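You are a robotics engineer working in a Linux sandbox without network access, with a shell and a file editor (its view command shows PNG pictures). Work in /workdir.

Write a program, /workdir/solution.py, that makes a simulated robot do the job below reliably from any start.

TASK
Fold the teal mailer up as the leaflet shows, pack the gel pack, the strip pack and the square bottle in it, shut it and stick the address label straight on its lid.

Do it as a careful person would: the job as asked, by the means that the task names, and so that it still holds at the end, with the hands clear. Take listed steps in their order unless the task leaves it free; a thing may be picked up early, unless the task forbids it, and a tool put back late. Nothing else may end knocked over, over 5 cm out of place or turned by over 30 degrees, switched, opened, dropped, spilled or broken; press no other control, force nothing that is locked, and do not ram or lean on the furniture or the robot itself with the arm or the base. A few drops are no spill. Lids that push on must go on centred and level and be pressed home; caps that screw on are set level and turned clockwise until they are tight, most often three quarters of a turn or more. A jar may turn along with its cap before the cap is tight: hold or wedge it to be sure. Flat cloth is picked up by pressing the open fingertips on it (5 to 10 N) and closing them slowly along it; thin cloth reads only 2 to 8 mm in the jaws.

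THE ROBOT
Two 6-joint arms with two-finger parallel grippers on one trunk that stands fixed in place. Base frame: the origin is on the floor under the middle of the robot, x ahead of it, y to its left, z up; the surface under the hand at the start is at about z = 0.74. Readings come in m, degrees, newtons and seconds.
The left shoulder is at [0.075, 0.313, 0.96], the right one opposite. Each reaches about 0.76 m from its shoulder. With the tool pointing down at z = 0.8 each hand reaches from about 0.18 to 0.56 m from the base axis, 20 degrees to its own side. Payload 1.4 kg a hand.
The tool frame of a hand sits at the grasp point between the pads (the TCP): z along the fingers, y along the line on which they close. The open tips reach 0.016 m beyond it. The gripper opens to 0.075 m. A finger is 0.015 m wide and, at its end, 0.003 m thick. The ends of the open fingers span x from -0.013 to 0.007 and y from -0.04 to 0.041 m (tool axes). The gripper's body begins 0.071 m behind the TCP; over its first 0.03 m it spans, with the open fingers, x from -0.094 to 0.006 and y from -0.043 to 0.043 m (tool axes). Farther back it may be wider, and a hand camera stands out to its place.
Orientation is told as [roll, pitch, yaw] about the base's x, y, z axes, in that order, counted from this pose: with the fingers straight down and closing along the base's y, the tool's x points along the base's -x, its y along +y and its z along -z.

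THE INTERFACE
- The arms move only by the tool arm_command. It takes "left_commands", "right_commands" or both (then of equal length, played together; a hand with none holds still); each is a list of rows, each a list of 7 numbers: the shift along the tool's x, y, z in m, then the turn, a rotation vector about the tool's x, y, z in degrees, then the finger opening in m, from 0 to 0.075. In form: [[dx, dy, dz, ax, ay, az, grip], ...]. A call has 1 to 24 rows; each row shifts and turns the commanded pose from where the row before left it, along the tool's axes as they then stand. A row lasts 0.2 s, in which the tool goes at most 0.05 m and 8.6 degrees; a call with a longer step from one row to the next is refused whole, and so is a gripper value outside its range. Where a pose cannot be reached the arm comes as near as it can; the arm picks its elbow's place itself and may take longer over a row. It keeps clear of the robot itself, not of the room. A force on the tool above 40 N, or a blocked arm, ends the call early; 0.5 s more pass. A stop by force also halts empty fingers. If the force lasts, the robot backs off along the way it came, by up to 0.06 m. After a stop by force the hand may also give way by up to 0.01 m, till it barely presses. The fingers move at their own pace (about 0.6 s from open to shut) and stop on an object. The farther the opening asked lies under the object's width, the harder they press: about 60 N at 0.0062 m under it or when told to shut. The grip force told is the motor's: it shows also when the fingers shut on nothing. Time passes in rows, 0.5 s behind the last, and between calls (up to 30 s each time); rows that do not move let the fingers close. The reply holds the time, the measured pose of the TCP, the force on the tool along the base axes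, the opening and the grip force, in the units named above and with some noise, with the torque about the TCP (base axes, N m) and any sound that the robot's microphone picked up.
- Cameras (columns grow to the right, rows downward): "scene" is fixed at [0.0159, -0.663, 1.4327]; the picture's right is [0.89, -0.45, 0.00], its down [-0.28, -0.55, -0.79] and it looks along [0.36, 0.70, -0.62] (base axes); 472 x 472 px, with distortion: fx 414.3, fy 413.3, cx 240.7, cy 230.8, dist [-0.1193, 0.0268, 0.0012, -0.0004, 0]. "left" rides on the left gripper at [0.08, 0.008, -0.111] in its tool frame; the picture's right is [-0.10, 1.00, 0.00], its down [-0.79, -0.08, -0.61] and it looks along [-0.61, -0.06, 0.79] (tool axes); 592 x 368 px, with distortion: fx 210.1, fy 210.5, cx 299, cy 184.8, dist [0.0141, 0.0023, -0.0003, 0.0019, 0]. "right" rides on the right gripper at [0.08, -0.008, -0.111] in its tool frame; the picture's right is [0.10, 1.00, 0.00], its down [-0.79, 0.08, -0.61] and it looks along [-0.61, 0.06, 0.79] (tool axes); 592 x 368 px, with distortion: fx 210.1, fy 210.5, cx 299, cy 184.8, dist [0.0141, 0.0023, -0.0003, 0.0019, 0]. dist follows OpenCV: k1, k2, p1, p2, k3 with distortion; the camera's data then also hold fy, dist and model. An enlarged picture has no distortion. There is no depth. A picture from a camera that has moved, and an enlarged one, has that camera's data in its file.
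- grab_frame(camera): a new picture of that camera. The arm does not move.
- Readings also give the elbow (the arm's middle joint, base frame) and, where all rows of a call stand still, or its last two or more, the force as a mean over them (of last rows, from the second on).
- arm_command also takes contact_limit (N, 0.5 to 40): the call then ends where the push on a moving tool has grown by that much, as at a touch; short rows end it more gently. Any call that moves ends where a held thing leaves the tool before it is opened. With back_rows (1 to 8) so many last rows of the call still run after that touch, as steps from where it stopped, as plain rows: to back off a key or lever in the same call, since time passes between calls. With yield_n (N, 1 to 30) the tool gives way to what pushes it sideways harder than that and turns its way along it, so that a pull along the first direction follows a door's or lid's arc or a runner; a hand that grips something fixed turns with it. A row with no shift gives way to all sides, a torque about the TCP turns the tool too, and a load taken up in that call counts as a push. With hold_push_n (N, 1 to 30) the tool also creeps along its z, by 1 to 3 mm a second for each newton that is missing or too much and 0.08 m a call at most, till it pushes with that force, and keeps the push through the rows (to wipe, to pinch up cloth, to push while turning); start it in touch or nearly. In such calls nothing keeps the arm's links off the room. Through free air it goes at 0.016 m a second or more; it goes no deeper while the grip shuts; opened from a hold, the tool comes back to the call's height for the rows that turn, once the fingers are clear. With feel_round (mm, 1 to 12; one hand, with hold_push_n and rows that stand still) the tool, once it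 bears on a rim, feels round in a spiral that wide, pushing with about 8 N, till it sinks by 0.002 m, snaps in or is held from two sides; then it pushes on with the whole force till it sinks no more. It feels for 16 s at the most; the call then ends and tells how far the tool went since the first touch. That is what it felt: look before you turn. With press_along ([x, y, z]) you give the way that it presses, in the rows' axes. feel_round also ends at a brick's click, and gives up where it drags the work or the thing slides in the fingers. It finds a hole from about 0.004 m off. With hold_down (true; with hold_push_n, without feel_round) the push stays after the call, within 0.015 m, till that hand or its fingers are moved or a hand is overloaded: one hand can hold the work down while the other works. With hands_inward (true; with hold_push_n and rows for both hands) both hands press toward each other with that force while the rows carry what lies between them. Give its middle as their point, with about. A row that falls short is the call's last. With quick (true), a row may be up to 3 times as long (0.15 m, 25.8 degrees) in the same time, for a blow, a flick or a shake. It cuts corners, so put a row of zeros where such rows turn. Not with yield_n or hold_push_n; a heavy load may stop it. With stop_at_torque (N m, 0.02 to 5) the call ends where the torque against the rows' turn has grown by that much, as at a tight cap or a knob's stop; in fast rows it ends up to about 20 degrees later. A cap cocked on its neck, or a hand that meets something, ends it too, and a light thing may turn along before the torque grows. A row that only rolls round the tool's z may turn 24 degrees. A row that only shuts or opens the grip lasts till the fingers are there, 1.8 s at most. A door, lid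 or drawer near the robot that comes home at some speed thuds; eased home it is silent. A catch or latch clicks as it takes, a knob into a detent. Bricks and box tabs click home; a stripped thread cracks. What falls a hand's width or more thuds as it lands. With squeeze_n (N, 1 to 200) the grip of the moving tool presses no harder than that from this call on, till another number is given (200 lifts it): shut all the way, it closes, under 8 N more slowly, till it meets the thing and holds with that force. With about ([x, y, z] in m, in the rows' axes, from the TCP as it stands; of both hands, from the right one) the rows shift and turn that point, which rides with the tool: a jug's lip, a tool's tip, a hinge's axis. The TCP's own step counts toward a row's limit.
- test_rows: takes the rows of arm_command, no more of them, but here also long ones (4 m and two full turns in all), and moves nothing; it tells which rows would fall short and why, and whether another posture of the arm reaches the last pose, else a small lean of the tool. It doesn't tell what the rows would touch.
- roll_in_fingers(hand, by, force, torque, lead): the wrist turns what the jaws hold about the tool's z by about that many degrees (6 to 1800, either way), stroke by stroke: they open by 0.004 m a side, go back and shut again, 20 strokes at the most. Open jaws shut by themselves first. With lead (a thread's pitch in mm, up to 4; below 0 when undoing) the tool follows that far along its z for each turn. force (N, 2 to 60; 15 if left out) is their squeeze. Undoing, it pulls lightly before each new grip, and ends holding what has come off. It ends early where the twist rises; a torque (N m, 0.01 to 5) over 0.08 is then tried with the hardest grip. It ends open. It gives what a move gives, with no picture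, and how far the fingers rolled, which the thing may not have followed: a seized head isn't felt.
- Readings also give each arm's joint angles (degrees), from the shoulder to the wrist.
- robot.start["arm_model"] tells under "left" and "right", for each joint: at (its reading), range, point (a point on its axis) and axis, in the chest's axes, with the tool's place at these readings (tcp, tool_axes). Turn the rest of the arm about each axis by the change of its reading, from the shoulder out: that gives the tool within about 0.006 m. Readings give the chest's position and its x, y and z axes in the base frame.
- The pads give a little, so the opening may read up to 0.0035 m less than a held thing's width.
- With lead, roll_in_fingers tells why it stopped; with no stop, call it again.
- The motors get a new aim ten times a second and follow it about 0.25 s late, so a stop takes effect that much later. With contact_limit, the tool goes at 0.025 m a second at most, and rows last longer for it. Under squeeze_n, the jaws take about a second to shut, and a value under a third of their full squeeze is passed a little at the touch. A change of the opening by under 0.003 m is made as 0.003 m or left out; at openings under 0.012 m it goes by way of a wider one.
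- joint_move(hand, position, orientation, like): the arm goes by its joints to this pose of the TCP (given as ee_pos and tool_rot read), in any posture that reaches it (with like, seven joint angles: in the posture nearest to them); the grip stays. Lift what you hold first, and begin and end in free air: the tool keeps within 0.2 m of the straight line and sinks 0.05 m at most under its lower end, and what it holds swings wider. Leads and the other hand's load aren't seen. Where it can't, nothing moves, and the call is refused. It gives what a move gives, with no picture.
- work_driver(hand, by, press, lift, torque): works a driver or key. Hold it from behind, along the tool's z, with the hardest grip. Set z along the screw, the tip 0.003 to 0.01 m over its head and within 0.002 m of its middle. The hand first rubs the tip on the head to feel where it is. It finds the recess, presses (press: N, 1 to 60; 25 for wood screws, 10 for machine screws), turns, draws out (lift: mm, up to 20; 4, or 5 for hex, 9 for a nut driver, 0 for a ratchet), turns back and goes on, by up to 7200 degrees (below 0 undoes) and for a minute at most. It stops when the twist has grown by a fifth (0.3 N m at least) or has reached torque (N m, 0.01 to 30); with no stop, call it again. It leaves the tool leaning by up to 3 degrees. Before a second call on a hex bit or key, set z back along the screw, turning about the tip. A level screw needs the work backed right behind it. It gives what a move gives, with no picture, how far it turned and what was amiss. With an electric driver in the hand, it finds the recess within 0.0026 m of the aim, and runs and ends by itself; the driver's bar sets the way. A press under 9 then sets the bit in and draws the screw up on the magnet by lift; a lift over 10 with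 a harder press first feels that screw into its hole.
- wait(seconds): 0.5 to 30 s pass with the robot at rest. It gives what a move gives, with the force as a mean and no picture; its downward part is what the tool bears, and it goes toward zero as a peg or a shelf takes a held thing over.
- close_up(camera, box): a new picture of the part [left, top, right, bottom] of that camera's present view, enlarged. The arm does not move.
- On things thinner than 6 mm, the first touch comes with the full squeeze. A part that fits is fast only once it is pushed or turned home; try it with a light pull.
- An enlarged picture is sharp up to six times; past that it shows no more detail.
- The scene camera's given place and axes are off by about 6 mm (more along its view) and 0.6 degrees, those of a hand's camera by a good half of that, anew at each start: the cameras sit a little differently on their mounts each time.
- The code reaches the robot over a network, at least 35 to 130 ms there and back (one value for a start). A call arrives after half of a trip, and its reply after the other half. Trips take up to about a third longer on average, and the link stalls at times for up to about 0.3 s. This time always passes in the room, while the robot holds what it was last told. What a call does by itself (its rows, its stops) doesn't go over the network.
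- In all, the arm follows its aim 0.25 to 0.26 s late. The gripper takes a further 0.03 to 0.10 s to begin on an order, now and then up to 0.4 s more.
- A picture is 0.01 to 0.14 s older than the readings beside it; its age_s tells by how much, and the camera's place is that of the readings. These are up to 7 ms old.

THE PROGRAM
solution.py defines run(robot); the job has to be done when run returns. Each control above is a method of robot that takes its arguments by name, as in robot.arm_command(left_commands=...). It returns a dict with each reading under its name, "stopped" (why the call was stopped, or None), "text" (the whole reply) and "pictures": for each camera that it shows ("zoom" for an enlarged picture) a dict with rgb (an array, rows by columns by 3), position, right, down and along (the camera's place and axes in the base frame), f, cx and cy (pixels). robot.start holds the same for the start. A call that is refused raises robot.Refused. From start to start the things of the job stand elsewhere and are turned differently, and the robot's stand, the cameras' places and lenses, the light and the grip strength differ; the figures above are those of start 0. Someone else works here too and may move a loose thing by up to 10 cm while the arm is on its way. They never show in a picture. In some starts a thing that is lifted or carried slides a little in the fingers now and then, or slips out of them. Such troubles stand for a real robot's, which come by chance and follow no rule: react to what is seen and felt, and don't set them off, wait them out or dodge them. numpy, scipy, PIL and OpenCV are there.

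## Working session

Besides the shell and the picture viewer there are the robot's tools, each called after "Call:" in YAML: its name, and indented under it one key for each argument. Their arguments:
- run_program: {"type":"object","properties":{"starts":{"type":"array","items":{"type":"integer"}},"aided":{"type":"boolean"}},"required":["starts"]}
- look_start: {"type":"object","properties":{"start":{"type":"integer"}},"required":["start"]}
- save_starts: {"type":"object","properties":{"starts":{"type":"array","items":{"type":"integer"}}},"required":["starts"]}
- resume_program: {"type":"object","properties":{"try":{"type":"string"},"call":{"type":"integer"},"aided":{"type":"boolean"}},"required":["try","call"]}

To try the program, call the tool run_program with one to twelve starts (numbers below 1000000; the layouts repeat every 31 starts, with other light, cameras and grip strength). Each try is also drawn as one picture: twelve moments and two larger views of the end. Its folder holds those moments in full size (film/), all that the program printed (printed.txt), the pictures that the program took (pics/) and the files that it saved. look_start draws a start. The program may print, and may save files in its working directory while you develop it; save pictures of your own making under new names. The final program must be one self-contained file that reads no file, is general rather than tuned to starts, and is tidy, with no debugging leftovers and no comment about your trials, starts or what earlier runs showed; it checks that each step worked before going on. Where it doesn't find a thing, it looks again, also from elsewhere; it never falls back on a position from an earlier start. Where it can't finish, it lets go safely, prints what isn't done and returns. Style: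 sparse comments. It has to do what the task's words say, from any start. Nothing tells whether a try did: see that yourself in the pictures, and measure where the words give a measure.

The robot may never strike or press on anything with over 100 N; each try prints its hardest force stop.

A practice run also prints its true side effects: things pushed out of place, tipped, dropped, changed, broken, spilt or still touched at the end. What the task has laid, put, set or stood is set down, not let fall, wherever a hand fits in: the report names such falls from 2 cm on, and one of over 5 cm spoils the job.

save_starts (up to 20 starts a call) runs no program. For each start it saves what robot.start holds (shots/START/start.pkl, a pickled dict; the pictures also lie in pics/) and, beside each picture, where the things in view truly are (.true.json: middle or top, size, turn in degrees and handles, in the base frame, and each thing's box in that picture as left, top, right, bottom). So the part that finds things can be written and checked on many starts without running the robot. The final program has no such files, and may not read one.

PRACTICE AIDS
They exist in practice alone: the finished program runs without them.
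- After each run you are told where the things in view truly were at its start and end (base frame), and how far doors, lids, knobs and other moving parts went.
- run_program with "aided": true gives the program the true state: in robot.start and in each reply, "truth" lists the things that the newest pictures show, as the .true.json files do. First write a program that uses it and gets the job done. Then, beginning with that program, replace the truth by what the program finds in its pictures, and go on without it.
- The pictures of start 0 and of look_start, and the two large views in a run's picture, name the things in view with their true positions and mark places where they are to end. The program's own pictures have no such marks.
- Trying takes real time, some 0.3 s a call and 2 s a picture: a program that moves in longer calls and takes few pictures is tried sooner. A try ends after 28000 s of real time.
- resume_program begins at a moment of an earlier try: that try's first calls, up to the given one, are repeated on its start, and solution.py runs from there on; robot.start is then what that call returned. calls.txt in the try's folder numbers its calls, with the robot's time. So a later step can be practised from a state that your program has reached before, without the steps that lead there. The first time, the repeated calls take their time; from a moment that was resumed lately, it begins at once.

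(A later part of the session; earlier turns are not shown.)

```bash
cd /workdir; ls runs | tail -8; ls runs/138; ls runs/138/* | head -40; cat exp/e60.py; cat dev/mont.py; cat dev/show.sh dev/part.sh dev/last.sh
```

```text
138_start1015
138_start1016
138_start1017
138_start1018
138_start1019
138_start1020
138_start1021
138_start1022
def experiment(job):
    job.work()
import sys,cv2,numpy as np
def mont(files,out,cols=3,scale=1.0):
    ims=[cv2.imread(f) if isinstance(f,str) else f for f in files]
    ims=[cv2.resize(i,None,fx=scale,fy=scale,interpolation=cv2.INTER_AREA if scale<1 else cv2.INTER_CUBIC) for i in ims]
    h=max(i.shape[0] for i in ims);w=max(i.shape[1] for i in ims)
    rows=(len(ims)+cols-1)//cols
    M=np.zeros((rows*h,cols*w,3),np.uint8)
    for k,i in enumerate(ims):
        M[k//cols*h:k//cols*h+i.shape[0],k%cols*w:k%cols*w+i.shape[1]]=i
        if isinstance(files[k],str): cv2.putText(M,files[k].split('/')[-1][:-4],(k%cols*w+3,k//cols*h+12),0,0.4,(0,255,255),1)
    cv2.imwrite(out,M)
if __name__=='__main__':
    mont(sys.argv[4:],sys.argv[1],int(sys.argv[2]),float(sys.argv[3]))
#!/bin/bash
# usage: show.sh [start] [cols] [scale] [glob]
cd /workdir; d=$(ls -d runs/*_start${1:-*} | sort | tail -1); echo $d; date +%T; sed -E 's/ (fe|be|o|t|i)[LR]=(79|8[0-9]|9[0-9]|10[01])//g; s/ +/ /g' $d/log.txt | cut -c1-${W:-260}
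rm -f pics/m.png; ls $d/${4:-s*}.jpg >/dev/null 2>&1 && python3 dev/mont.py pics/m.png ${2:-5} ${3:-0.65} $d/${4:-s*}.jpg
#!/bin/bash
# part.sh run_start from-pattern [n lines]
cd /workdir; sed -n "/$2/,\$p" runs/$1/log.txt | grep -v "^  \|^Traceback" | head -${3:-40} | sed -E 's/ (fe|be|o|t|i)[LR]=(79|8[0-9]|9[0-9]|10[01])(\([-+][0-9]+\))?//g; s/ +/ /g; s/\[ /[/g; s/\.([] ])/\1/g' | cut -c1-${W:-200}
#!/bin/bash
# last.sh [n runs] [grep pattern]: compact logs of the newest runs
cd /workdir; date +%T; for d in $(ls -d runs/* | tail -${1:-1}); do echo == $d; grep -E "${2:-.}" $d/log.txt | grep -v "^  \|^Traceback" | sed -E 's/ (fe|be|w)[LR]=[-0-9]+(\([-+0-9]+\))?//g; s/\[0\.[0-9]+, [-0-9.]+, 0.7[0-9]+\] [-0-9.]+//; s/ +/ /g; s/\[ /[/g; s/\.([] ])/\1/g' | cut -c1-${W:-170}; donels: cannot access 'runs/138': No such file or directory
ls: cannot access 'runs/138/*': No such file or directory
```

```bash
cd /workdir; sed -n 330,628p src/f_fold.py
```

```text
        def folding(angle, steep=False):
            aim = self.grip.aim(place, {'back': angle, 'lid': np.clip((70 - angle) / 4, -8, 0)})
            slope = min(180, angle + 70) if steep else angle
            aim.push = self.way((0, -sin(slope), cos(slope))) / cos(slope - angle)
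            return aim

        pin = self.plan_scenes(pinning, (40, 10, 0, 28, 90), (30, 15, 30, 8, 40), ((0,), (180,)))[0][right]
        self.travel(right, Aim(backed(pin.T, 60), 0))
        lying = self.grip.aim(place @ pose(Y * (8 if back < 45 else 0)), {'back': back, 'lid': 0})
        self.body.move({right: [Aim(shifted(pin.T, Z * 20), 0), Aim(pin.T, 0, -Z * 4), pin], left: [left.goal, lying]}, speed=80)
        effort = self.follow(left, folding, (max(back, 58),), 2, 9)
        self.sight.expect('back', max(back, 58) - 10, 8)
        self.sight.expect('lid', 10, 7)
        self.look(right, moved=12)
        place, self.grip = self.sight.place, self.grip.seen(self.sight, left.at)
        log('pinch', self.grip.along, self.grip.radius, self.grip.slant)
        effort = self.follow(left, folding, (76, 88, 95), effort, 9)
        self.follow(left, lambda angle: folding(angle, True), (95,), effort, 6)
        snap(self, 'held', ('scene',), arm=left)
        self.sight.expect('back', 92, 5)
        self.go(right, Aim(right.goal, 0), backed(right.goal, 70))
        self.park(right)
        most = max(angle for angle in range(110, 142, 2) if angle == 110 or left.room(folding(angle).T) > 2)
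        self.follow(left, lambda angle: folding(angle, True), [*np.linspace(107, most, 4), most], effort, 7)
        snap(self, 'over', ('scene',), arm=left)
        self.robot.wait(seconds=20)
        self.go(left, *[self.grip.aim(place, {'back': angle}, press=8) for angle in range(most - 10, 94, -10)],
                self.grip.aim(place, {'back': 90}, press=8), rest=1)
        self.sight.expect('back', 85, 7)
        self.sight.expect('lid', 4, 7)
        self.look(right, moved=12)
        self.grip = self.grip.seen(self.sight, left.at)
        log('pinch', self.grip.along, self.grip.radius, self.grip.slant)

    def fold_back(self):
        for _ in range(3):
            self.lift_to_lid()
            if self.grip:
                break
            self.park(self.left)
            self.park(self.right)
            self.look(self.left, self.right, moved=14)
        else:
            raise Failure('the lid cannot be taken')
        for back in (40, 80, 80):
            self.crank_back(back)
            if self.sight.folds['back'] > 80 and self.sight.folds['lid'] < 11:
                return
        if self.sight.folds['back'] < 70:
            raise Failure('the back wall does not stay up')

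    def holding(self, place, press=12, lift=0, back=90):
        """The hand that holds the lid or a finished side wall presses the mailer on the table."""
        folds = {'back': back, 'lid': 0} if self.grip.name == 'lid' else {self.grip.name: 90}
        aim = self.grip.aim(shifted(place @ self.misfit, Z * lift), folds)
        aim.push, aim.holds_on = -press * place[:3, :3] @ (0, cos(back), sin(back)), True
        return aim

    def ear_aim(self, place, s, t, angle, lean, yaw, toward, last_yaw, last_toward):
        wall, share = 'back' if t > 0 else 'front', np.clip(angle / 160, 0, 1)
        spoke, ahead = (vec(cos(a), -t * sin(a), 0) for a in (angle, angle + 90))
        leaning = about(vec(0, t * 54, HALF), X * t * (self.sight.folds[wall] - 90))
        p = vec(95, t * 54, 22) + (36 + max(0, -angle) / 4) * spoke - 7 * ahead
        p[1] = apply(leaning, p)[1]
        T = place @ sided(s, hand(p, yaw + share * (last_yaw - yaw), lean, toward + share * (last_toward - toward)))
        name = wall + ' ear', s
        return Aim(T, 0, place[:3, :3] @ (ahead * (s, 1, 1)), {name: max(-28, angle)}, (name, wall) if angle > -40 else ())

    def ear_scenes(self, place, s, t, *stance):
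        aims = [self.ear_aim(place, s, t, angle, *stance) for angle in (-52, 30, 100, 155)]
        return [{self.arm_at(s): aim} for aim in [Aim(backed(aims[0].T, 45), 0, folds=aims[0].folds)] + aims]

    def fold_ear(self, s, t, leaning):
        """Sweeps an ear inward with the shut fingers; they jam if the mailer gives way, and then begin again."""
        arm, name = self.arm_at(s), ('back ear' if t > 0 else 'front ear', s)

        def sweeping(*stance):
            return self.ear_scenes(self.sight.place, s, t, *stance)

        def aim_at(angle):
            return self.ear_aim(self.sight.place, s, t, angle, *stance)

        for _ in range(4):
            stance = self.plan(sweeping, self.EAR_STANCES[t], (14, 40, 40, 40, 40))
            above, behind = (scene[arm] for scene in sweeping(*stance)[:2])
            self.travel(arm, above, Aim(behind.T, 0))
            self.follow(arm, aim_at, (-10, 25, 60, 95, 125, 150, 150), 1, 5)
            jammed = arm.lag > 14
            self.robot.wait(seconds=5)
            back = [aim_at(angle).T for angle in (125, 95, 65, 30)[:3 + jammed]]
            self.go(arm, *back, backed(back[-1], 50))
            self.sight.expect(name, *(50, 20) if jammed else (85, 10))
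            keep_shots(self, 'ear', [self.sight.shoot(arm.name)]); log('ear', s, t, ang(name))
            if not jammed:
                return
            self.steady(self.arm_at(-s), leaning, 3)
        raise Failure('an ear does not fold in')

    def right_front(self, s):
        """Pushes the front wall upright, so that its ear lies low enough for the side wall to close over it."""
        arm, place = self.arm_at(s), self.sight.place

        def pushing(x, yaw, lean, toward):
            return [{arm: Aim(place @ sided(s, hand((x, y, z), yaw, lean, toward)), 0, self.way((0, push, 0)), touch=touch)}
                    for y, z, push, touch in ((-80, 85, 0, ()), (-80, 38, 0, ()), (-57, 38, 2, ('front', ('front ear', s))))]

        above, before, pushed = (scene[arm] for scene in self.plan_scenes(pushing, (70, 0, 15, 130), (20, 40, 15, 50)))
        self.travel(arm, above, before)
        self.go(arm, pushed, speed=60, rest=3)
        self.go(arm, before, above)
        self.sight.expect('front', 90, 4)

    def side_aim(self, place, s, stage, y, pitch, table=ROLL):
        x, z, roll, grip, outer, rest = (np.interp(stage, 10 * np.arange(len(table)), column) for column in table.T)
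        R = turn(Y * roll) @ turn(X * pitch * min(1, stage / 40)) @ turn(Z * 90) @ DOWN
        T = place @ sided(s, pose(vec(x, y, z) + turn(Y * roll) @ X * grip / 2, R))
        push = vec(-s, 0, 0) if stage < 65 else vec(-s / 2, 0, -1) if stage < 75 else -Z
        return Aim(T, grip, place[:3, :3] @ push, {('outer', s): outer, ('top', s): rest / 2, ('inner', s): rest / 2},
                   side_parts(s))

    def side_scenes(self, place, s, *stance):
        return [{self.arm_at(s): self.side_aim(place, s, stage, *stance)} for stage in (0, 40, 70, 110)]

    def raise_strip(self, s, stance):
        """One hand lifts the mailer and sets its side strip down on the other's fingers, which raise it."""
        arm, holder, by_lid = self.arm_at(s), self.arm_at(-s), self.grip.name == 'lid'

        def aim_at(stage):
            return self.side_aim(self.sight.place, s, stage, *stance)

        for lift in (55, 70, 85):
            place = self.sight.place
            self.travel(arm, Aim(shifted(aim_at(0).T, Z * 30), 0), aim_at(0).T)
            self.go(holder, self.holding(place @ about(X * -98 * s, Y * -6 * s * by_lid), 0, lift + 15 * by_lid), rest=1)
            self.go(arm, aim_at(10).T, speed=80)
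            snap(self, 'lifted', (arm.name,), arm=arm)
            self.go(holder, self.holding(place, 0), self.holding(place))
            for name, angle in aim_at(10).folds.items():
                self.sight.expect(name, angle, 4)
            self.steady(holder)
            snap(self, 'under', (arm.name,), arm=arm)
            effort = self.follow(arm, aim_at, (20, 30, 40), 1.5, 8)
            shot = self.sight.shoot(arm.name)
            lying, raised = (shot.overlap(self.sight.place, {**self.sight.folds, **aim_at(stage).folds}) for stage in (0, 40))
            log('strip', lying, raised, ang(('outer', s)))
            if raised > lying:
                return effort
            self.go(arm, aim_at(30).T, Aim(shifted(aim_at(0).T, Z * 40), 0))
            for name in aim_at(0).folds:
                self.sight.expect(name, 0, 2)
            self.steady(holder)
        raise Failure('a side strip does not come up')

    def roll_side(self, s):
        arm, place, table = self.arm_at(s), self.sight.place, self.ROLL

        def rolling(*stance):
            return self.side_scenes(place, s, *stance)

        def aim_at(stage):
            return self.side_aim(self.sight.place, s, stage, *stance, table)

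        stance = self.plan(rolling, (0, 30), (12, 15))
        effort = self.raise_strip(s, stance)
        for _ in range(3):
            effort = self.steer(arm, aim_at, (50, 60, 70), effort, 10, sure=False)
            if arm.lag < 9:
                self.follow(arm, aim_at, (80, 90, 100), min(effort, 4), 4)
            snap(self, 'rolled', (arm.name,), arm=arm)
            if arm.lag < 12 and self.latch_side(arm, s, stance[1]):
                return
            table, effort = self.ROLL_AGAIN, 2
            self.go(arm, Aim(arm.at, 50), Aim(shifted(arm.at, Z * (TABLE + 95 - arm.at[2, 3])), 50), squeeze_n=200)
            self.go(arm, Aim(shifted(aim_at(40).T, Z * 45), 75), Aim(aim_at(40).T, 75))
            for name in aim_at(40).folds:
                self.sight.expect(name, 50, 12)
            self.steady(self.arm_at(-s))
        raise Failure('a side wall does not click home')

    def straddling(self, s, pitch, grip, roll=0, press=0, z=13):
        """The fingers astride a side wall; rolled about its top, the inner tip pushes the inner wall outward."""
        upright = pose((99.8 - min(grip, 24) / 2, 0, z), turn(X * pitch) @ turn(Z * 90) @ DOWN)
        T = self.sight.place @ sided(s, about(vec(99.8, 0, 59.5), Y * -roll) @ upright)
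        return Aim(T, grip, -Z * press, {('outer', s): 90, ('top', s): 82, ('inner', s): 98}, side_parts(s))

    def latch_side(self, arm, s, pitch):
        """Eases the inner wall's tabs over the floor, so slowly that they drop into their slots, and presses them home."""
        clicks = self.body.clicks
        self.go(arm, self.straddling(s, pitch, 35, z=15))
        self.go(arm, *[self.straddling(s, pitch, grip, press=-3) for grip in (31, 27, 23, 19, 14)], rest=2)
        tab(self, arm, s, 'narrow')
        for roll, press in ((13, 3), (15, 5), (17, 3), (15, 8)):
            self.go(arm, self.straddling(s, pitch, 14, 7), spin=8)
            self.go(arm, self.straddling(s, pitch, 14, roll, press), spin=2.2, rest=2)
            tab(self, arm, s, f'roll{roll}')
            self.go(arm, self.straddling(s, pitch, 14, roll / 2, 7), self.straddling(s, pitch, 14), spin=4)
            tab(self, arm, s, 'back')
            if self.body.clicks > clicks:
                break
        self.go(arm, Aim(arm.at, 36), rest=1)
        x = abs(apply(inv(self.sight.place), arm.at[:3, 3])[0]) - 2
        top = self.sight.place @ sided(s, pose((x, 0, 62), turn(X * pitch) @ turn(Z * 90) @ DOWN))
        self.go(arm, Aim(shifted(top, Z * 20), 36), Aim(shifted(top, Z * 20), 0), rest=3)
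        self.go(arm, shifted(top, Z * 5), top, speed=25)
        for push in (5, 10, 15):
            if arm.at[2, 3] > TABLE + 50:
                self.go(arm, Aim(top, 0, -Z * push), rest=2)
        self.go(arm, top, shifted(top, Z * 20))
        tab(self, arm, s, 'pressed')
        return self.body.clicks > clicks

    def take_side(self, s):
        arm, place = self.arm_at(s), self.sight.place

        def taking(along, slant):
            pinch = Pinch(('outer', s), 1, along, 32, slant)
            return [{arm: pinch.aim(place, {('outer', s): 90}, 36, back=back)} for back in (45, 0)]

        along, slant = self.plan(taking, (-5, -25), (15, 20))
        self.travel(arm, *[scene[arm] for scene in taking(along, slant)])
        self.grip, self.misfit = Pinch(('outer', s), 1, along, 32, slant), np.eye(4)
        self.go(arm, self.holding(place, 0), self.holding(place, 0), rest=2)
        self.go(arm, self.holding(place))
        snap(self, 'taken', (arm.name,), arm=arm)

    def carry(self, holder, place, back=90, rounds=1):
        start = self.sight.place
        change = inv(start) @ place
        if np.linalg.norm(change[:2, 3]) > 8 or abs(bearing(change[:, 0])) > 3:
            self.go(holder, *[self.holding(blend(start, place, t), 0, 6) for t in np.linspace(0, 1, 6)], rest=1)
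            self.go(holder, self.holding(place, 2), self.holding(place))
            self.sight.expect_place(place, 8)
        self.steady(holder, back, rounds)

    def steady(self, holder, back=90, rounds=5):
        """Looks how the held mailer stands, and takes the kink out of back wall and lid."""
        by_lid, kink = self.grip.name == 'lid', 5
        for left in range(rounds, 0, -1):
            held = self.sight.place @ self.misfit
            self.go(holder, self.holding(self.sight.place, back=back), rest=1)
            self.sight.expect('back', back - np.clip(kink / 2, -3, 10) * by_lid, 7 if by_lid else 2)
            self.sight.expect('lid', 4, 7)
            self.look(self.other(holder), moved=7)
            self.misfit = inv(self.sight.place) @ held
            if not by_lid:
                return
            # The lid is not always in view; the hand that holds it tells its place too.
            felt = (inv(self.sight.place) @ holder.at - self.grip.aim(np.eye(4), {'back': back, 'lid': 0}).T)[1, 3]
            kink = 0.7 * felt + 0.3 * 58 * (cos(self.sight.folds['back']) - cos(back))
            log('kink', felt, kink, ang('back'))
            self.sight.expect('back', back - kink, 3)
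            if -4 < kink < 2.5 or left == 1:
                return
            self.misfit = self.misfit @ pose(-Y * np.clip(kink, -10, 15))

    def fold_side(self, s):
        arm, holder = self.arm_at(s), self.arm_at(-s)
        leaning = 80 if self.grip.name == 'lid' else 90

        def tucking(*there):
            return [{**scene, holder: self.holding(flat(*there), back=leaning)} for t in (-1, 1)
                    for scene in self.ear_scenes(flat(*there), s, t, *self.EAR_STANCES[t])[1::3]]

        def rolling(pitch, *there):
            return [{**scene, holder: self.holding(flat(*there))} for scene in self.side_scenes(flat(*there), s, 0, pitch)[::3]]

        there = self.plan(tucking, (max(self.edge + 85, 360), -10 * s, -90 + 15 * s), (50, 140, 25))
        self.carry(holder, flat(*there), leaning, 3)
        self.fold_ear(s, -1, leaning)
        self.steady(holder, leaning, 3)
        self.fold_ear(s, 1, leaning)
        self.steady(holder, rounds=2)
        self.right_front(s)
        save(self, f'ears{s}')
        there = self.plan(rolling, (30, *there), (15, 60, 160, 25))[1:]
        if np.linalg.norm(there[:2] - self.sight.place[:2, 3]) > 25:
            self.park(arm)
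        self.carry(holder, flat(*there), rounds=3)
        self.roll_side(s)
        for name in side_parts(s):
            self.sight.expect(name, 90, 1)
        self.sight.expect('front', 88, 2)

    def fold_sides(self):
        self.fold_side(1)
        self.take_side(1)
        self.let_go(self.left, 40, 85)
        self.park(self.left)
        save(self, 'right')
        self.fold_side(-1)
        self.sight.expect('front', 90, 1)
        self.park(self.left)

    def set_tray(self, place):
        """The right hand, which holds a side wall, sets the mailer in a place and leaves it."""
        self.carry(self.right, place)
        self.let_go(self.right, 30, 50)
        self.park(self.right)
        self.look(self.left, self.right, moved=6)
```

```bash
cd /workdir; ls runs/138_start1017 runs/138_start1017/film; ls runs/138_start1021/pics | head -100 | tr '\n' ' '; for s in 124 153; do d=$(ls -d runs/*_start$s | tail -1); echo $d; grep -nE "pry|front|look" $d/log.txt | head -70 | cut -c1-170; done
```

```text
runs/138_start1017:
calls.txt
film
film.png
pics
printed.txt
solution.py

runs/138_start1017/film:
00_0s.png
01_31s.png
02_74s.png
03_96s.png
04_144s.png
05_204s.png
06_321s.png
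07_440s.png
08_613s.png
09_719s.png
10_856s.png
11_983s.png
000_left.json 000_left.png 000_right.json 000_right.png 000_scene.json 000_scene.png 002_left.json 002_left.png 003_right.json 003_right.png 005_left.json 005_left.png 006_right.json 006_right.png 009_left.json 009_left.png 010_right.json 010_right.png 011_scene.json 011_scene.png 013_zoom.json 013_zoom.png 014_left.json 014_left.png 017_left.json 017_left.png 019_left.json 019_left.png 022_left.json 022_left.png 026_zoom.json 026_zoom.png 027_right.json 027_right.png 029_right.json 029_right.png 032_right.json 032_right.png 034_right.json 034_right.png 040_left.json 040_left.png 055_left.json 055_left.png 071_left.json 071_left.png 088_zoom.json 088_zoom.png 089_right.json 089_right.png 100_zoom.json 100_zoom.png 101_right.json 101_right.png 103_zoom.json 103_zoom.png 104_right.json 104_right.png 115_zoom.json 115_zoom.png 116_right.json 116_right.png 118_zoom.json 118_zoom.png 119_right.json 119_right.png 130_zoom.json 130_zoom.png 131_right.json 131_right.png 133_zoom.json 133_zoom.png 134_right.json 134_right.png 146_zoom.json 146_zoom.png 147_right.json 147_right.png 150_zoom.json 150_zoom.png 151_right.json 151_right.png 164_zoom.json 164_zoom.png 165_right.json 165_right.png 167_zoom.json 167_zoom.png 168_right.json 168_right.png 182_zoom.json 182_zoom.png 183_right.json 183_right.png 185_zoom.json 185_zoom.png 186_right.json 186_right.png 199_zoom.json 199_zoom.png runs/135_start124
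36:[65] plan prying [ 1. -1.  1. 45.  0. 28.] [16. 34. 46. 50. 50. 50.] 0.0 
37:[68] look 0.96 [0. 0.] err [-3.1  9.3  0. ] 0.4 
38:[76] pry 14 26.5
39:[80] look 0.97 [0. 0.] err [-3.2  9.8  0. ] -0.1 
40:[80] plan prying [ 1. -1.  1. 45.  0. 28.] [14. 34. 57. 50. 50. 50.] 0.0 
41:[83] look 0.96 [0. 0.] err [-3.1  9.8  0. ] -0.1 
42:[89] pry 3 26.5
43:[93] look 0.97 [0. 0.] err [-2.8  9.5  0. ] 0.7 
44:[93] plan prying [ 1. -1.  1. 45.  0. 28.] [13. 34. 59. 50. 50. 50.] 0.0 
45:[96] look 0.96 [0. 0.] err [-2.8  9.5  0. ] 0.7 
46:[102] pry 3 40.5
47:[106] look 0.97 [0. 0.] err [-3.1  9.1  0. ] 0.7 
48:[106] plan prying [ 1. -1.  1. 45.  0. 28.] [13. 34. 60. 50. 50. 50.] 0.0 
49:[109] look 0.96 [0. 0.] err [-3.  9.  0.] 0.7 
50:[115] pry 3 33.8
51:[119] look 0.99 [0. 0.] err [-2.8  9.6  0. ] 0.6 
52:[119] plan prying [ 1. -1.  1. 45.  0. 28.] [13. 34. 62. 50. 50. 50.] 0.0 
53:[122] look 0.96 [0. 0.] err [-2.8  9.6  0. ] 0.6 
54:[128] pry 3 36.6
55:[132] look 0.96 [0. 0.] err [-3.2  9.3  0. ] 0.4 
56:[132] plan prying [ 1. -1.  1. 45.  0. 28.] [12. 34. 63. 50. 50. 50.] 0.0 
57:[135] look 0.97 [0. 0.] err [-3.3  9.3  0. ] 0.4 
58:[140] pry 0 46.6
59:[144] look 0.96 [0. 0.] err [-2.6  9.6  0. ] -0.1 
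60:[144] plan prying [ 1. -1.  1. 45.  0. 28.] [14. 34. 55. 50. 50. 50.] 0.0 
61:[147] look 0.97 [0. 0.] err [-2.6  9.5  0. ] -0.0 
62:[155] pry 14 34.2
63:[159] look 0.98 [0. 0.] err [-3.   9.2  0. ] -0.1 
64:[159] plan prying [ 1. -1.  1. 45.  0. 28.] [14. 34. 57. 50. 50. 50.] 0.0 
65:[162] look 0.96 [0. 0.] err [-3.   9.3  0. ] -0.1 
66:[170] pry 14 30.9
67:[174] look 0.98 [0. 0.] err [-2.9  9.8  0. ] 0.7 
68:[174] plan prying [ 1. -1.  1. 45.  0. 28.] [13. 34. 58. 50. 50. 50.] 0.0 
69:[177] look 0.97 [0. 0.] err [-3.   9.8  0. ] 0.7 
70:[184] pry 8 38.9
71:[188] look 0.99 [0. 0.] err [-3.1  8.7  0. ] 0.6 
72:[188] plan prying [ 1. -1.  1. 45.  0. 28.] [13. 34. 59. 50. 50. 50.] 0.0 
73:[191] look 0.96 [0. 0.] err [-3.1  8.8  0. ] 0.6 
74:[199] pry 14 38.8
75:[203] look 0.96 [0. 0.] err [-2.7  9.3  0. ] 0.5 front=3(-1)
76:[203] plan prying [ 1. -1.  1. 45.  0. 28.] [13. 34. 59. 50. 50. 50.] 0.0 
77:[206] look 0.96 [0. 0.] err [-2.7  9.3  0. ] 0.5 front=3(-1)
78:[215] pry 20 0.0
79:[219] look 0.98 [0. 0.] err [-3.5  9.6  0. ] 0.3 front=4(-1)
80:[219] plan prying [ 1. -1.  1. 45.  0. 28.] [13. 34. 59. 50. 50. 50.] 0.0 
81:[222] look 0.96 [0. 0.] err [-3.5  9.6  0. ] 0.3 front=4(-1)
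82:[231] pry 28.0 66.1
83:[235] look 0.97 [0. 0.] err [-3.4  8.9  0. ] -0.1 front=12(-1)
84:[235] plan prying [ 1. -1.  1. 45.  0. 28.] [11. 34. 67. 50. 50. 50.] 0.0 
85:[238] look 0.95 [0. 0.] err [-3.4  9.   0. ] -0.1 front=12(-1)
86:[247] pry 28.0 58.8
87:[251] look 0.97 [0. 0.] err [-2.7  8.7  0. ] 0.7 front=19(-0)
89:[254] front taken 54.07 37.8 2.6
90:[262] look 0.89 [0. 0.] err [ 4.5  8.6 -0. ] 0.4 front=40(+8)
92:[265] front taken 65 30.3 2.4
93:[268] over [0.398, -0.027, 0.741] -46.0 t0 front=147 feL=-20 beL=1 feR=-20 | l at [-41.2 -22.2  15.9] goal [-39.4 -26.3  13.8] F [  1.9   0.1 -15. ] w 3.9
94:[276] look 0.95 [0. 0.] err [4.3 8.5 0. ] 0.4 feR=-30(+2) feL=-30(-0) front=84(+0)
95:[276] SAVED fold_front
100:[292] look 0.68 [12. -6.] err [ 2.9 10.4 -0. ] -0.2 feR=-24(-4) feL=-30(-0) front=86(-1) back=47(-1) lid=10(+0)
104:[297] held [0.4, -0.029, 0.741] -53.0 t0 oR=1 beL=1 feR=-24 front=86 lid=4 back=85 | l at [-75.8  51.   92. ] goal [-71.9  49.7  94.4] F [ 2.7 -3.  -9.3] w 2.2
107:[305] over [0.401, -0.032, 0.742] -55.0 t0 feL=-24 lid=-1 front=86 back=131 | l at [-71.4 -12.2  71. ] goal [-71.9  -9.3  69.5] F [ 7.4  2.4 -9.8] w 2.2
108:[309] look 0.9 [0. 0.] err [ 3.3  9.4 -0. ] 0.8 feR=-24(-3) feL=-24(-6) front=86(-0) back=89(-1)
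112:[314] look 0.87 [0. 0.] err [ 0.3 10.  -0. ] 0.5 feR=-24(-3) feL=-24(-4) front=86(-0) back=76(+0) lid=4(-0)
114:[317] look 0.91 [0. 0.] err [ 0.3 10.  -0. ] 0.6 feR=-24(-3) feL=-24(-3) front=86(-0) back=76(+0) lid=4(-1)
120:[331] look 0.72 [0. 0.] err [ 0.9  9.3 -0. ] 0.2 feR=82(+4) feL=-24(-3) front=81(+5) back=76(-0) lid=5(+1)
122:[334] look 0.71 [0. 0.] err [ 0.7  8.3 -0. ] 0.4 feR=82(+4) feL=-24(-2) front=81(+5) back=78(-0) lid=4(+0)
128:[348] look 0.66 [0. 0.] err [ 1.5  7.7 -0. ] 0.4 feR=82(+4) feL=-24(-2) front=81(+5) beR=86(-1) back=88(-1) lid=4(+1)
133:[358] look 0.95 [0. 0.] err [ 2.2  8.8 -0. ] 0.9 feR=82(+4) feL=-24(-2) front=92(+2) beR=86(-1) back=82(-0) lid=8(+1)
135:[361] look 0.94 [0. 0.] err [ 2.1  8.  -0. ] 0.2 feR=82(+4) feL=-24(-2) front=92(+3) beR=86(-1) back=86(-1) lid=5(+1)
137:[364] look 0.95 [0. 0.] err [ 2.3  7.8 -0. ] 0.1 feR=82(+4) feL=-24(-2) front=92(+3) beR=86(-1) back=90(-1)
runs/136_start153
25:[67] plan prying [ 1.  1.  1. 46.  8. 25.] [  6.  30. 136.  50.  50.  50.] 0.0 
26:[71] look 0.95 [0. 0.] err [-10.1   5.1  -0. ] 1.7 
27:[77] pry 3 22.8
28:[81] look 0.93 [0. 0.] err [-10.8   4.8  -0. ] 1.1 
29:[81] plan prying [ 1.  1.  1. 47.  9. 25.] [  6.  29. 140.  50.  50.  50.] 0.0 
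30:[84] look 0.95 [0. 0.] err [-10.9   4.8  -0. ] 1.1 
31:[90] pry 3 32.1
32:[94] look 0.93 [0. 0.] err [-10.6   5.   -0. ] 1.4 
33:[94] plan prying [ 1.  1.  1. 46.  9. 24.] [  6.  30. 142.  50.  50.  50.] 0.0 
34:[97] look 0.95 [0. 0.] err [-10.7   4.9  -0. ] 1.4 
35:[103] pry 3 5.7
36:[107] look 0.93 [0. 0.] err [-10.2   5.1  -0. ] 0.9 
37:[107] plan prying [ 1.  1.  1. 46. 11. 24.] [  6.  28. 147.  50.  50.  50.] 0.0 
38:[110] look 0.95 [0. 0.] err [-10.2   4.9  -0. ] 0.9 
39:[119] pry 23.98 57.2
40:[123] look 0.92 [0. 0.] err [-10.8   4.8  -0. ] 0.7 front=7(+1)
41:[123] plan prying [ 1.  1.  1. 46. 10. 24.] [  6.  29. 144.  50.  50.  50.] 0.0 
42:[126] look 0.95 [0. 0.] err [-11.    4.8  -0. ] 0.7 front=7(+1)
43:[135] pry 24.14 57.4
44:[139] look 0.93 [0. 0.] err [-10.3   5.3  -0. ] 0.7 front=10(+1)
45:[139] plan prying [ 1.  1.  1. 46. 10. 24.] [  6.  28. 144.  50.  50.  50.] 0.0 
46:[142] look 0.95 [0. 0.] err [-10.4   5.1  -0. ] 0.7 front=10(+0)
47:[151] pry 24.15 56.8
48:[155] look 0.93 [0. 0.] err [-10.9   4.9  -0. ] 0.8 front=12(+0)
49:[155] plan prying [ 1.  1.  1. 46. 10. 24.] [  6.  28. 145.  50.  50.  50.] 0.0 
50:[158] look 0.95 [0. 0.] err [-11.    4.7  -0. ] 0.8 front=12(+0)
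51:[167] pry 24.1 55.1
52:[171] look 0.93 [0. 0.] err [-10.6   5.7  -0. ] 0.8 front=13(+1)
54:[175] front taken 48.65 43.73 3.8
56:[185] look 0.91 [0. 0.] err [-6.8  9.2 -0. ] 1.0 front=13(-0)
58:[188] front taken 48.12 44.32 3.6
60:[198] look 0.91 [0. 0.] err [-6.9 10.8 -0. ] 1.5 front=16(+0)
62:[201] front taken 51.48 40.5 3.4
63:[209] look 0.9 [0. 0.] err [-5.7 10.9 -0. ] 1.9 front=28(+0)
65:[212] front taken 63.56 30.3 2.7
66:[220] look 0.9 [0. 0.] err [-6.1 10.7 -0. ] 1.2 front=40(+0)
68:[224] front taken 65 30.3 2.1
69:[227] over [0.459, 0.0, 0.741] -36.0 t0 front=147 feL=-19 beL=1 feR=-19 | l at [-42.4 -23.4   7. ] goal [-38.  -26.3  13.8] F [  2.9   1.  -12.2] w 3.2
70:[235] look 0.95 [0. 0.] err [-5.8 11.2 -0. ] 1.3 feR=-26(+2) feL=-26(+1) front=83(-0)
71:[235] SAVED fold_front
76:[251] look 0.84 [0. 0.] err [-5.8 11.7 -0. ] 1.6 feR=-20(-4) feL=-26(+0) front=83(+0) back=48(-1) lid=9(+2)
80:[256] held [0.461, -0.016, 0.741] -33.0 t0 wL=1 oR=1 front=83 beL=1 back=87 lid=3 feR=-20 | l at [-73.8  50.1  92.8] goal [-71.3  49.7  95.9] F [ 0.3 -3.2 -8.9] w 2.3
83:[264] over [0.462, -0.018, 0.741] -34.0 t0 wL=1 feL=-26 lid=-1 front=83 back=134 | l at [-70.4 -16.1  69.5] goal [-71.3 -14.9  66. ] F [-2.   0.  -4.5] w 2.3
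84:[268] look 0.95 [0. 0.] err [-5.7 11.  -0. ] 1.1 feR=-20(-3) feL=-26(+0) front=83(+0) back=88(-1)
88:[273] look 0.92 [0. 0.] err [-11.2   2.4  -0. ] 2.0 feR=-20(-3) feL=-26(+0) front=83(+1) back=75(-1) lid=4(+1)
90:[276] look 0.91 [0. 0.] err [-11.4   2.4  -0. ] 2.1 feR=-20(-3) feL=-26(+0) front=83(+1) back=76(-1) lid=4(+1)
92:[279] look 0.91 [0. 0.] err [-11.5   2.2  -0. ] 2.1 feR=-20(-2) feL=-26(+0) front=83(+1) back=77(-1) lid=4(+1)
98:[294] look 0.89 [0. 0.] err [-9.9  2.  -0. ] 1.7 feR=84(+1) feL=-26(+0) front=79(+4) back=76(-0) lid=4(+1)
104:[308] look 0.79 [0. 0.] err [-10.4   2.2  -0. ] 1.1 feR=84(+1) feL=-26(+0) beR=85(-0) front=79(+4) back=86(+0) lid=4(+0)
106:[311] look 0.79 [0. 0.] err [-10.3   2.2  -0. ] 1.1 feR=84(+1) feL=-26(+0) beR=85(-0) front=79(+4) back=86(+0) lid=4(+0)
111:[321] look 0.97 [0. 0.] err [-10.1  -1.5  -0. ] 1.6 feR=84(+1) feL=-26(+0) beR=85(-0) front=92(+0) back=86(-0) lid=4(+1)
113:[324] look 0.97 [0. 0.] err [-10.1  -1.5  -0. ] 1.6 feR=84(+1) feL=-26(+0) beR=85(-0) front=92(+0) back=86(-0) lid=4(+1)
117:[332] look 0.9 [0. 0.] err [-10.6  -0.9  -0. ] 1.8 iR=6(+1) feR=84(+1) tR=7(+0) oR=12(-1) feL=-26(+0) beR=85(-0) front=92(-0) back=87(-0)
126:[349] rolled [0.419, 0.106, 0.741] -88.0 t0 iR=51 oR=90 feR=90 tR=99 beR=90 lid=2 front=88 back=87 | r at [82.5 -0.5 19.8] goal [87.5 -1.7 19. ] F [ 1.4 -1.  -1.2] w 
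134:[374] taken [0.42, 0.104, 0.741] -87.0 t0 feR=90 tR=81 iR=99 oR=90 beR=90 lid=1 front=88 | r at [ 95.2 -17.1  32.4] goal [ 95.  -16.1  33.5] F [  0.    0.5 -12.9] w 8
137:[383] look 0.89 [0. 0.] err [-12.   -1.3  -0. ] 1.1 iR=99(-9) feR=90(+0) tR=82(+8) oR=90(-0) feL=-26(+0) beR=90(+0) front=88(+0) back=89(-0)
142:[397] look 0.92 [0. 0.] err [-12.3  -1.3  -0. ] 1.6 iR=99(-9) feR=90(+0) tR=82(+8) oR=90(-0) feL=82(+3) beR=90(+0) front=88(+0) back=89(-0)
147:[411] look 0.92 [0. 0.] err [-12.2  -2.2  -0. ] 1.6 iR=99(-9) feR=90(+0) tR=82(+8) oR=90(-0) feL=82(+3) beL=86(-1) beR=90(+0) front=88(+0) back=89(-0)
151:[417] look 0.91 [0. 0.] err [-11.1  -2.   -0. ] 1.5 iR=99(-9) feR=90(+0) tR=82(+8) oR=90(+0) feL=82(+3) beL=86(+2) beR=90(+0) front=89(+1) back=89(-0)
153:[421] lifted [0.421, -0.009, 0.793] -104.0 t2 feR=90 tR=81 iR=99 oR=90 beR=90 tL=1 oL=2 front=89 | l at [-196.8   -5.5    8. ] goal [-194.    -5.2   11. ] F [1.2 0.5 
154:[425] look 0.89 [0. 0.] err [-11.1  -1.9  -0. ] 1.9 iR=99(-9) feR=90(+0) tR=81(+9) oR=90(+0) iL=6(+1) tL=7(+0) feL=82(+3) oL=11(-1) beL=86(+2) beR=90(+0) front=89(+1)
155:[426] under [0.422, -0.009, 0.741] -105.0 t0 feR=90 iL=6 tR=81 iR=99 oR=90 tL=7 beR=90 oL=11 front=89 | l at [-199.8    0.4    7.9] goal [-197.1    0.6   11. ] F [1.1
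171:[466] look 0.79 [0. 0.] err [-8.6  8.3 -0. ] 1.9 iR=100(-10) feR=90(+0) tR=81(+9) oR=90(+1) iL=92(-2) tL=88(+3) feL=90(+0) oL=90(+0) beL=90(+0) beR=90(+0) front=89(+1
172:[473] look 0.94 [0. 0.] err [-8.9  8.4 -0. ] 1.9 iR=98(-8) feR=90(+1) tR=81(+9) oR=90(+1) iL=92(-2) tL=88(+3) feL=90(+0) oL=90(+0) beL=90(+0) beR=90(+0) front=89(+1) 
177:[481] look 0.91 [0. 0.] err [-8.9  8.5 -0. ] 1.9 iR=98(-8) feR=90(+1) tR=81(+9) oR=90(+2) iL=92(-2) tL=88(+3) feL=90(+0) oL=90(+1) beL=90(+0) beR=90(+0) front=89(+1) 
178:[486] look 0.66 [0. 0.] err [-9.5  9.2 -0. ] 1.6 iR=98(-8) feR=90(+1) tR=81(+9) oR=90(+2) iL=92(-2) tL=88(+3) feL=90(+0) oL=90(+0) beL=90(+0) beR=90(+0) front=89(+1) 
185:[502] look 0.93 [0. 0.] err [-8.8  8.7 -0. ] 1.9 iR=98(-8) feR=90(+1) tR=81(+9) oR=90(+2) iL=92(-2) tL=88(+3) feL=90(+0) oL=90(+0) beL=90(+0) beR=90(+0) front=89(+1) 
186:[507] look 0.66 [0. 0.] err [-9.1  8.8 -0. ] 1.8 iR=98(-8) feR=90(+1) tR=81(+9) oR=90(+2) iL=92(-2) tL=88(+3) feL=90(+0) oL=90(+0) beL=90(+0) beR=90(+0) front=89(+1) 
193:[523] look 0.93 [0. 0.] err [-8.9  8.7 -0. ] 1.9 iR=98(-8) feR=90(+1) tR=81(+9) oR=90(+2) iL=92(-2) tL=88(+3) feL=90(+0) oL=90(+0) beL=90(+0) beR=90(+0) front=89(+1) 
194:[528] look 0.71 [0. 0.] err [-8.9  8.8 -0. ] 1.9 iR=98(-8) feR=90(+1) tR=81(+9) oR=90(+2) iL=92(-2) tL=88(+3) feL=90(+0) oL=90(+0) beL=90(+0) beR=90(+0) front=89(+1) 
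```

```bash
cd /workdir; for d in runs/135_* runs/136_*; do s=${d##*start}; echo -n "$s L$((s%31)): "; awk '/SAVED fold_front/{exit} /plan prying/{p=$0} / pry /{printf "pry(%s,%s)", $3,$4; w=1; next} /front taken/{printf "take(%s,%s)",$4,$6; w=1; next} /look/{ if(w){ if(match($0,/front=[0-9]+/)) printf "%s ", substr($0,RSTART+6,RLENGTH-6); else printf "0 "; w=0}}' $d/log.txt; grep -m1 "plan prying" $d/log.txt | cut -d'[' -f3 | tr -s ' '; done
```

```text
124 L0: pry(14,26.5)0 pry(3,26.5)0 pry(3,40.5)0 pry(3,33.8)0 pry(3,36.6)0 pry(0,46.6)0 pry(14,34.2)0 pry(14,30.9)0 pry(8,38.9)0 pry(14,38.8)3 pry(20,0.0)4 pry(28.0,66.1)12 pry(28.0,58.8)19 take(54.07,2.6)40 take(65,2.4)84  1. -1. 1. 45. 0. 28.] 
125 L1: pry(28.0,63.7)13 pry(28.0,61.9)23 take(55.36,2.4)39 take(65,2.1)84 -1. 1. -1. 45. 0. 28.] 
129 L5: pry(28.0,57.6)10 pry(28.0,53.8)17 pry(28.0,51.6)21 take(54.87,2.8)45 take(65,2.2)85  1. -1. 1. 45. 0. 28.] 
130 L6: pry(28.0,68.8)14 pry(27.29,62.7)23 take(57.28,2.6)43 take(65,2.2)84  1. -1. 1. 45. 0. 28.] 
132 L8: pry(14,43.0)6 pry(14,39.0)7 pry(28.0,64.8)18 take(53.24,2.5)37 take(65,2.5)42 take(65,2.2)84  -1. -1. -1. 67. -22. 27.] 
133 L9: pry(28.0,67.6)13 pry(28.0,53.6)17 pry(28.0,50.4)24 take(56.88,2.4)40 take(65,2.4)84 -1. 1. -1. 45. 0. 28.] 
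134 L10: pry(28.0,69.2)14 pry(28.0,63.8)24 take(58.79,2.7)42 take(65,2.1)84  1. -1. 1. 45. 0. 28.] 
135 L11: pry(8,49.0)0 pry(28.0,69.3)14 pry(28.0,61.9)20 take(53.63,2.4)40 take(65,2.1)84 -1. 1. -1. 45. 0. 28.] 
136 L12: pry(3,42.0)0 pry(0,47.8)0 pry(28.0,67.4)14 pry(28.0,65.2)22 take(55.71,2.8)42 take(65,2.0)84  1. -1. 1. 45. 0. 28.] 
137 L13: pry(28.0,66.5)14 pry(28.0,53.5)15 pry(27.07,52.0)21 take(52.31,2.5)40 take(65,2.2)85 -1. 1. -1. 45. 0. 28.] 
138 L14: pry(28.0,69.2)14 pry(28.0,59.6)23 take(56.87,6.0)24 take(58.61,5.6)25 take(59.27,5.2)26 take(59.86,4.4)44 take(65,2.0)83  1. -1. 1. 45. 0. 28.] 
139 L15: pry(3,36.3)0 pry(3,34.7)0 pry(3,35.3)0 pry(28.0,58.0)10 pry(27.99,54.0)16 pry(28.0,54.6)20 take(54.26,2.5)41 take(65,2.1)84  1. 1. 1. 55. 20. 28.] 
140 L16: pry(28.0,56.4)8 pry(28.0,55.2)15 pry(28.0,52.2)20 take(54.28,2.7)40 take(65,2.4)85 -1. 1. -1. 45. 0. 28.] 
142 L18: pry(28.0,68.8)14 pry(28.0,59.4)21 take(54.86,6.5)22 take(56.37,2.5)42 take(65,2.5)85  1. -1. -1. 45. 0. 28.] 
143 L19: pry(28.0,69.9)15 pry(28.0,63.0)24 take(57.83,2.4)44 take(65,2.1)84  1. -1. 1. 45. 0. 28.] 
144 L20: pry(28.0,60.3)11 pry(28.0,67.5)23 take(57.93,2.7)45 take(65,2.1)84  1. 1. 1. 45. 0. 28.] 
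146 L22: pry(14,45.9)6 pry(28.0,53.2)11 pry(28.0,54.3)14 pry(28.0,53.7)13 pry(28.0,54.0)19 take(53.9,2.7)40 take(65,2.2)84 -1. 1. -1. 45. 0. 28.] 
147 L23: pry(14,38.9)5 pry(28.0,56.0)12 pry(28.0,53.5)15 pry(28.0,52.1)20 take(54.94,2.5)40 take(65,2.2)85 -1. 1. 1. 45. 0. 28.] 
149 L25: pry(28.0,56.8)10 pry(28.0,55.0)16 pry(28.0,62.7)24 take(59.15,2.6)42 take(65,2.2)85  1. 1. 1. 45. 0. 28.] 
150 L26: pry(28.0,69.0)14 pry(28.0,53.4)17 pry(28.0,54.2)22 take(56.55,2.3)44 take(65,2.3)85  1. -1. 1. 45. 0. 28.] 
151 L27: pry(26.58,69.0)12 pry(26.42,59.7)20 pry(14,56.2)18 pry(20,51.9)16 pry(25.76,54.2)25 take(57.67,2.3)43 take(65,2.3)84  1. -1. 1. 49. 4. 27.] 
152 L28: pry(14,34.0)0 pry(27.81,68.3)13 pry(27.37,60.2)16 pry(27.39,58.9)20 take(53.29,2.7)41 take(65,2.4)85  1. -1. 1. 45. 0. 28.] 
153 L29: pry(3,22.8)0 pry(3,32.1)0 pry(3,5.7)0 pry(23.98,57.2)7 pry(24.14,57.4)10 pry(24.15,56.8)12 pry(24.1,55.1)13 take(48.65,3.8)13 take(48.12,3.6)16 take(51.48,3.4)28 take(63.56,2.7)40 take(65,2.1)83  1. 1. 1. 46. 8. 25.] 
156 L1: pry(28.0,66.5)14 pry(28.0,60.2)22 take(55.61,2.5)39 take(65,2.0)83 -1. 1. -1. 45. 0. 28.] 
```

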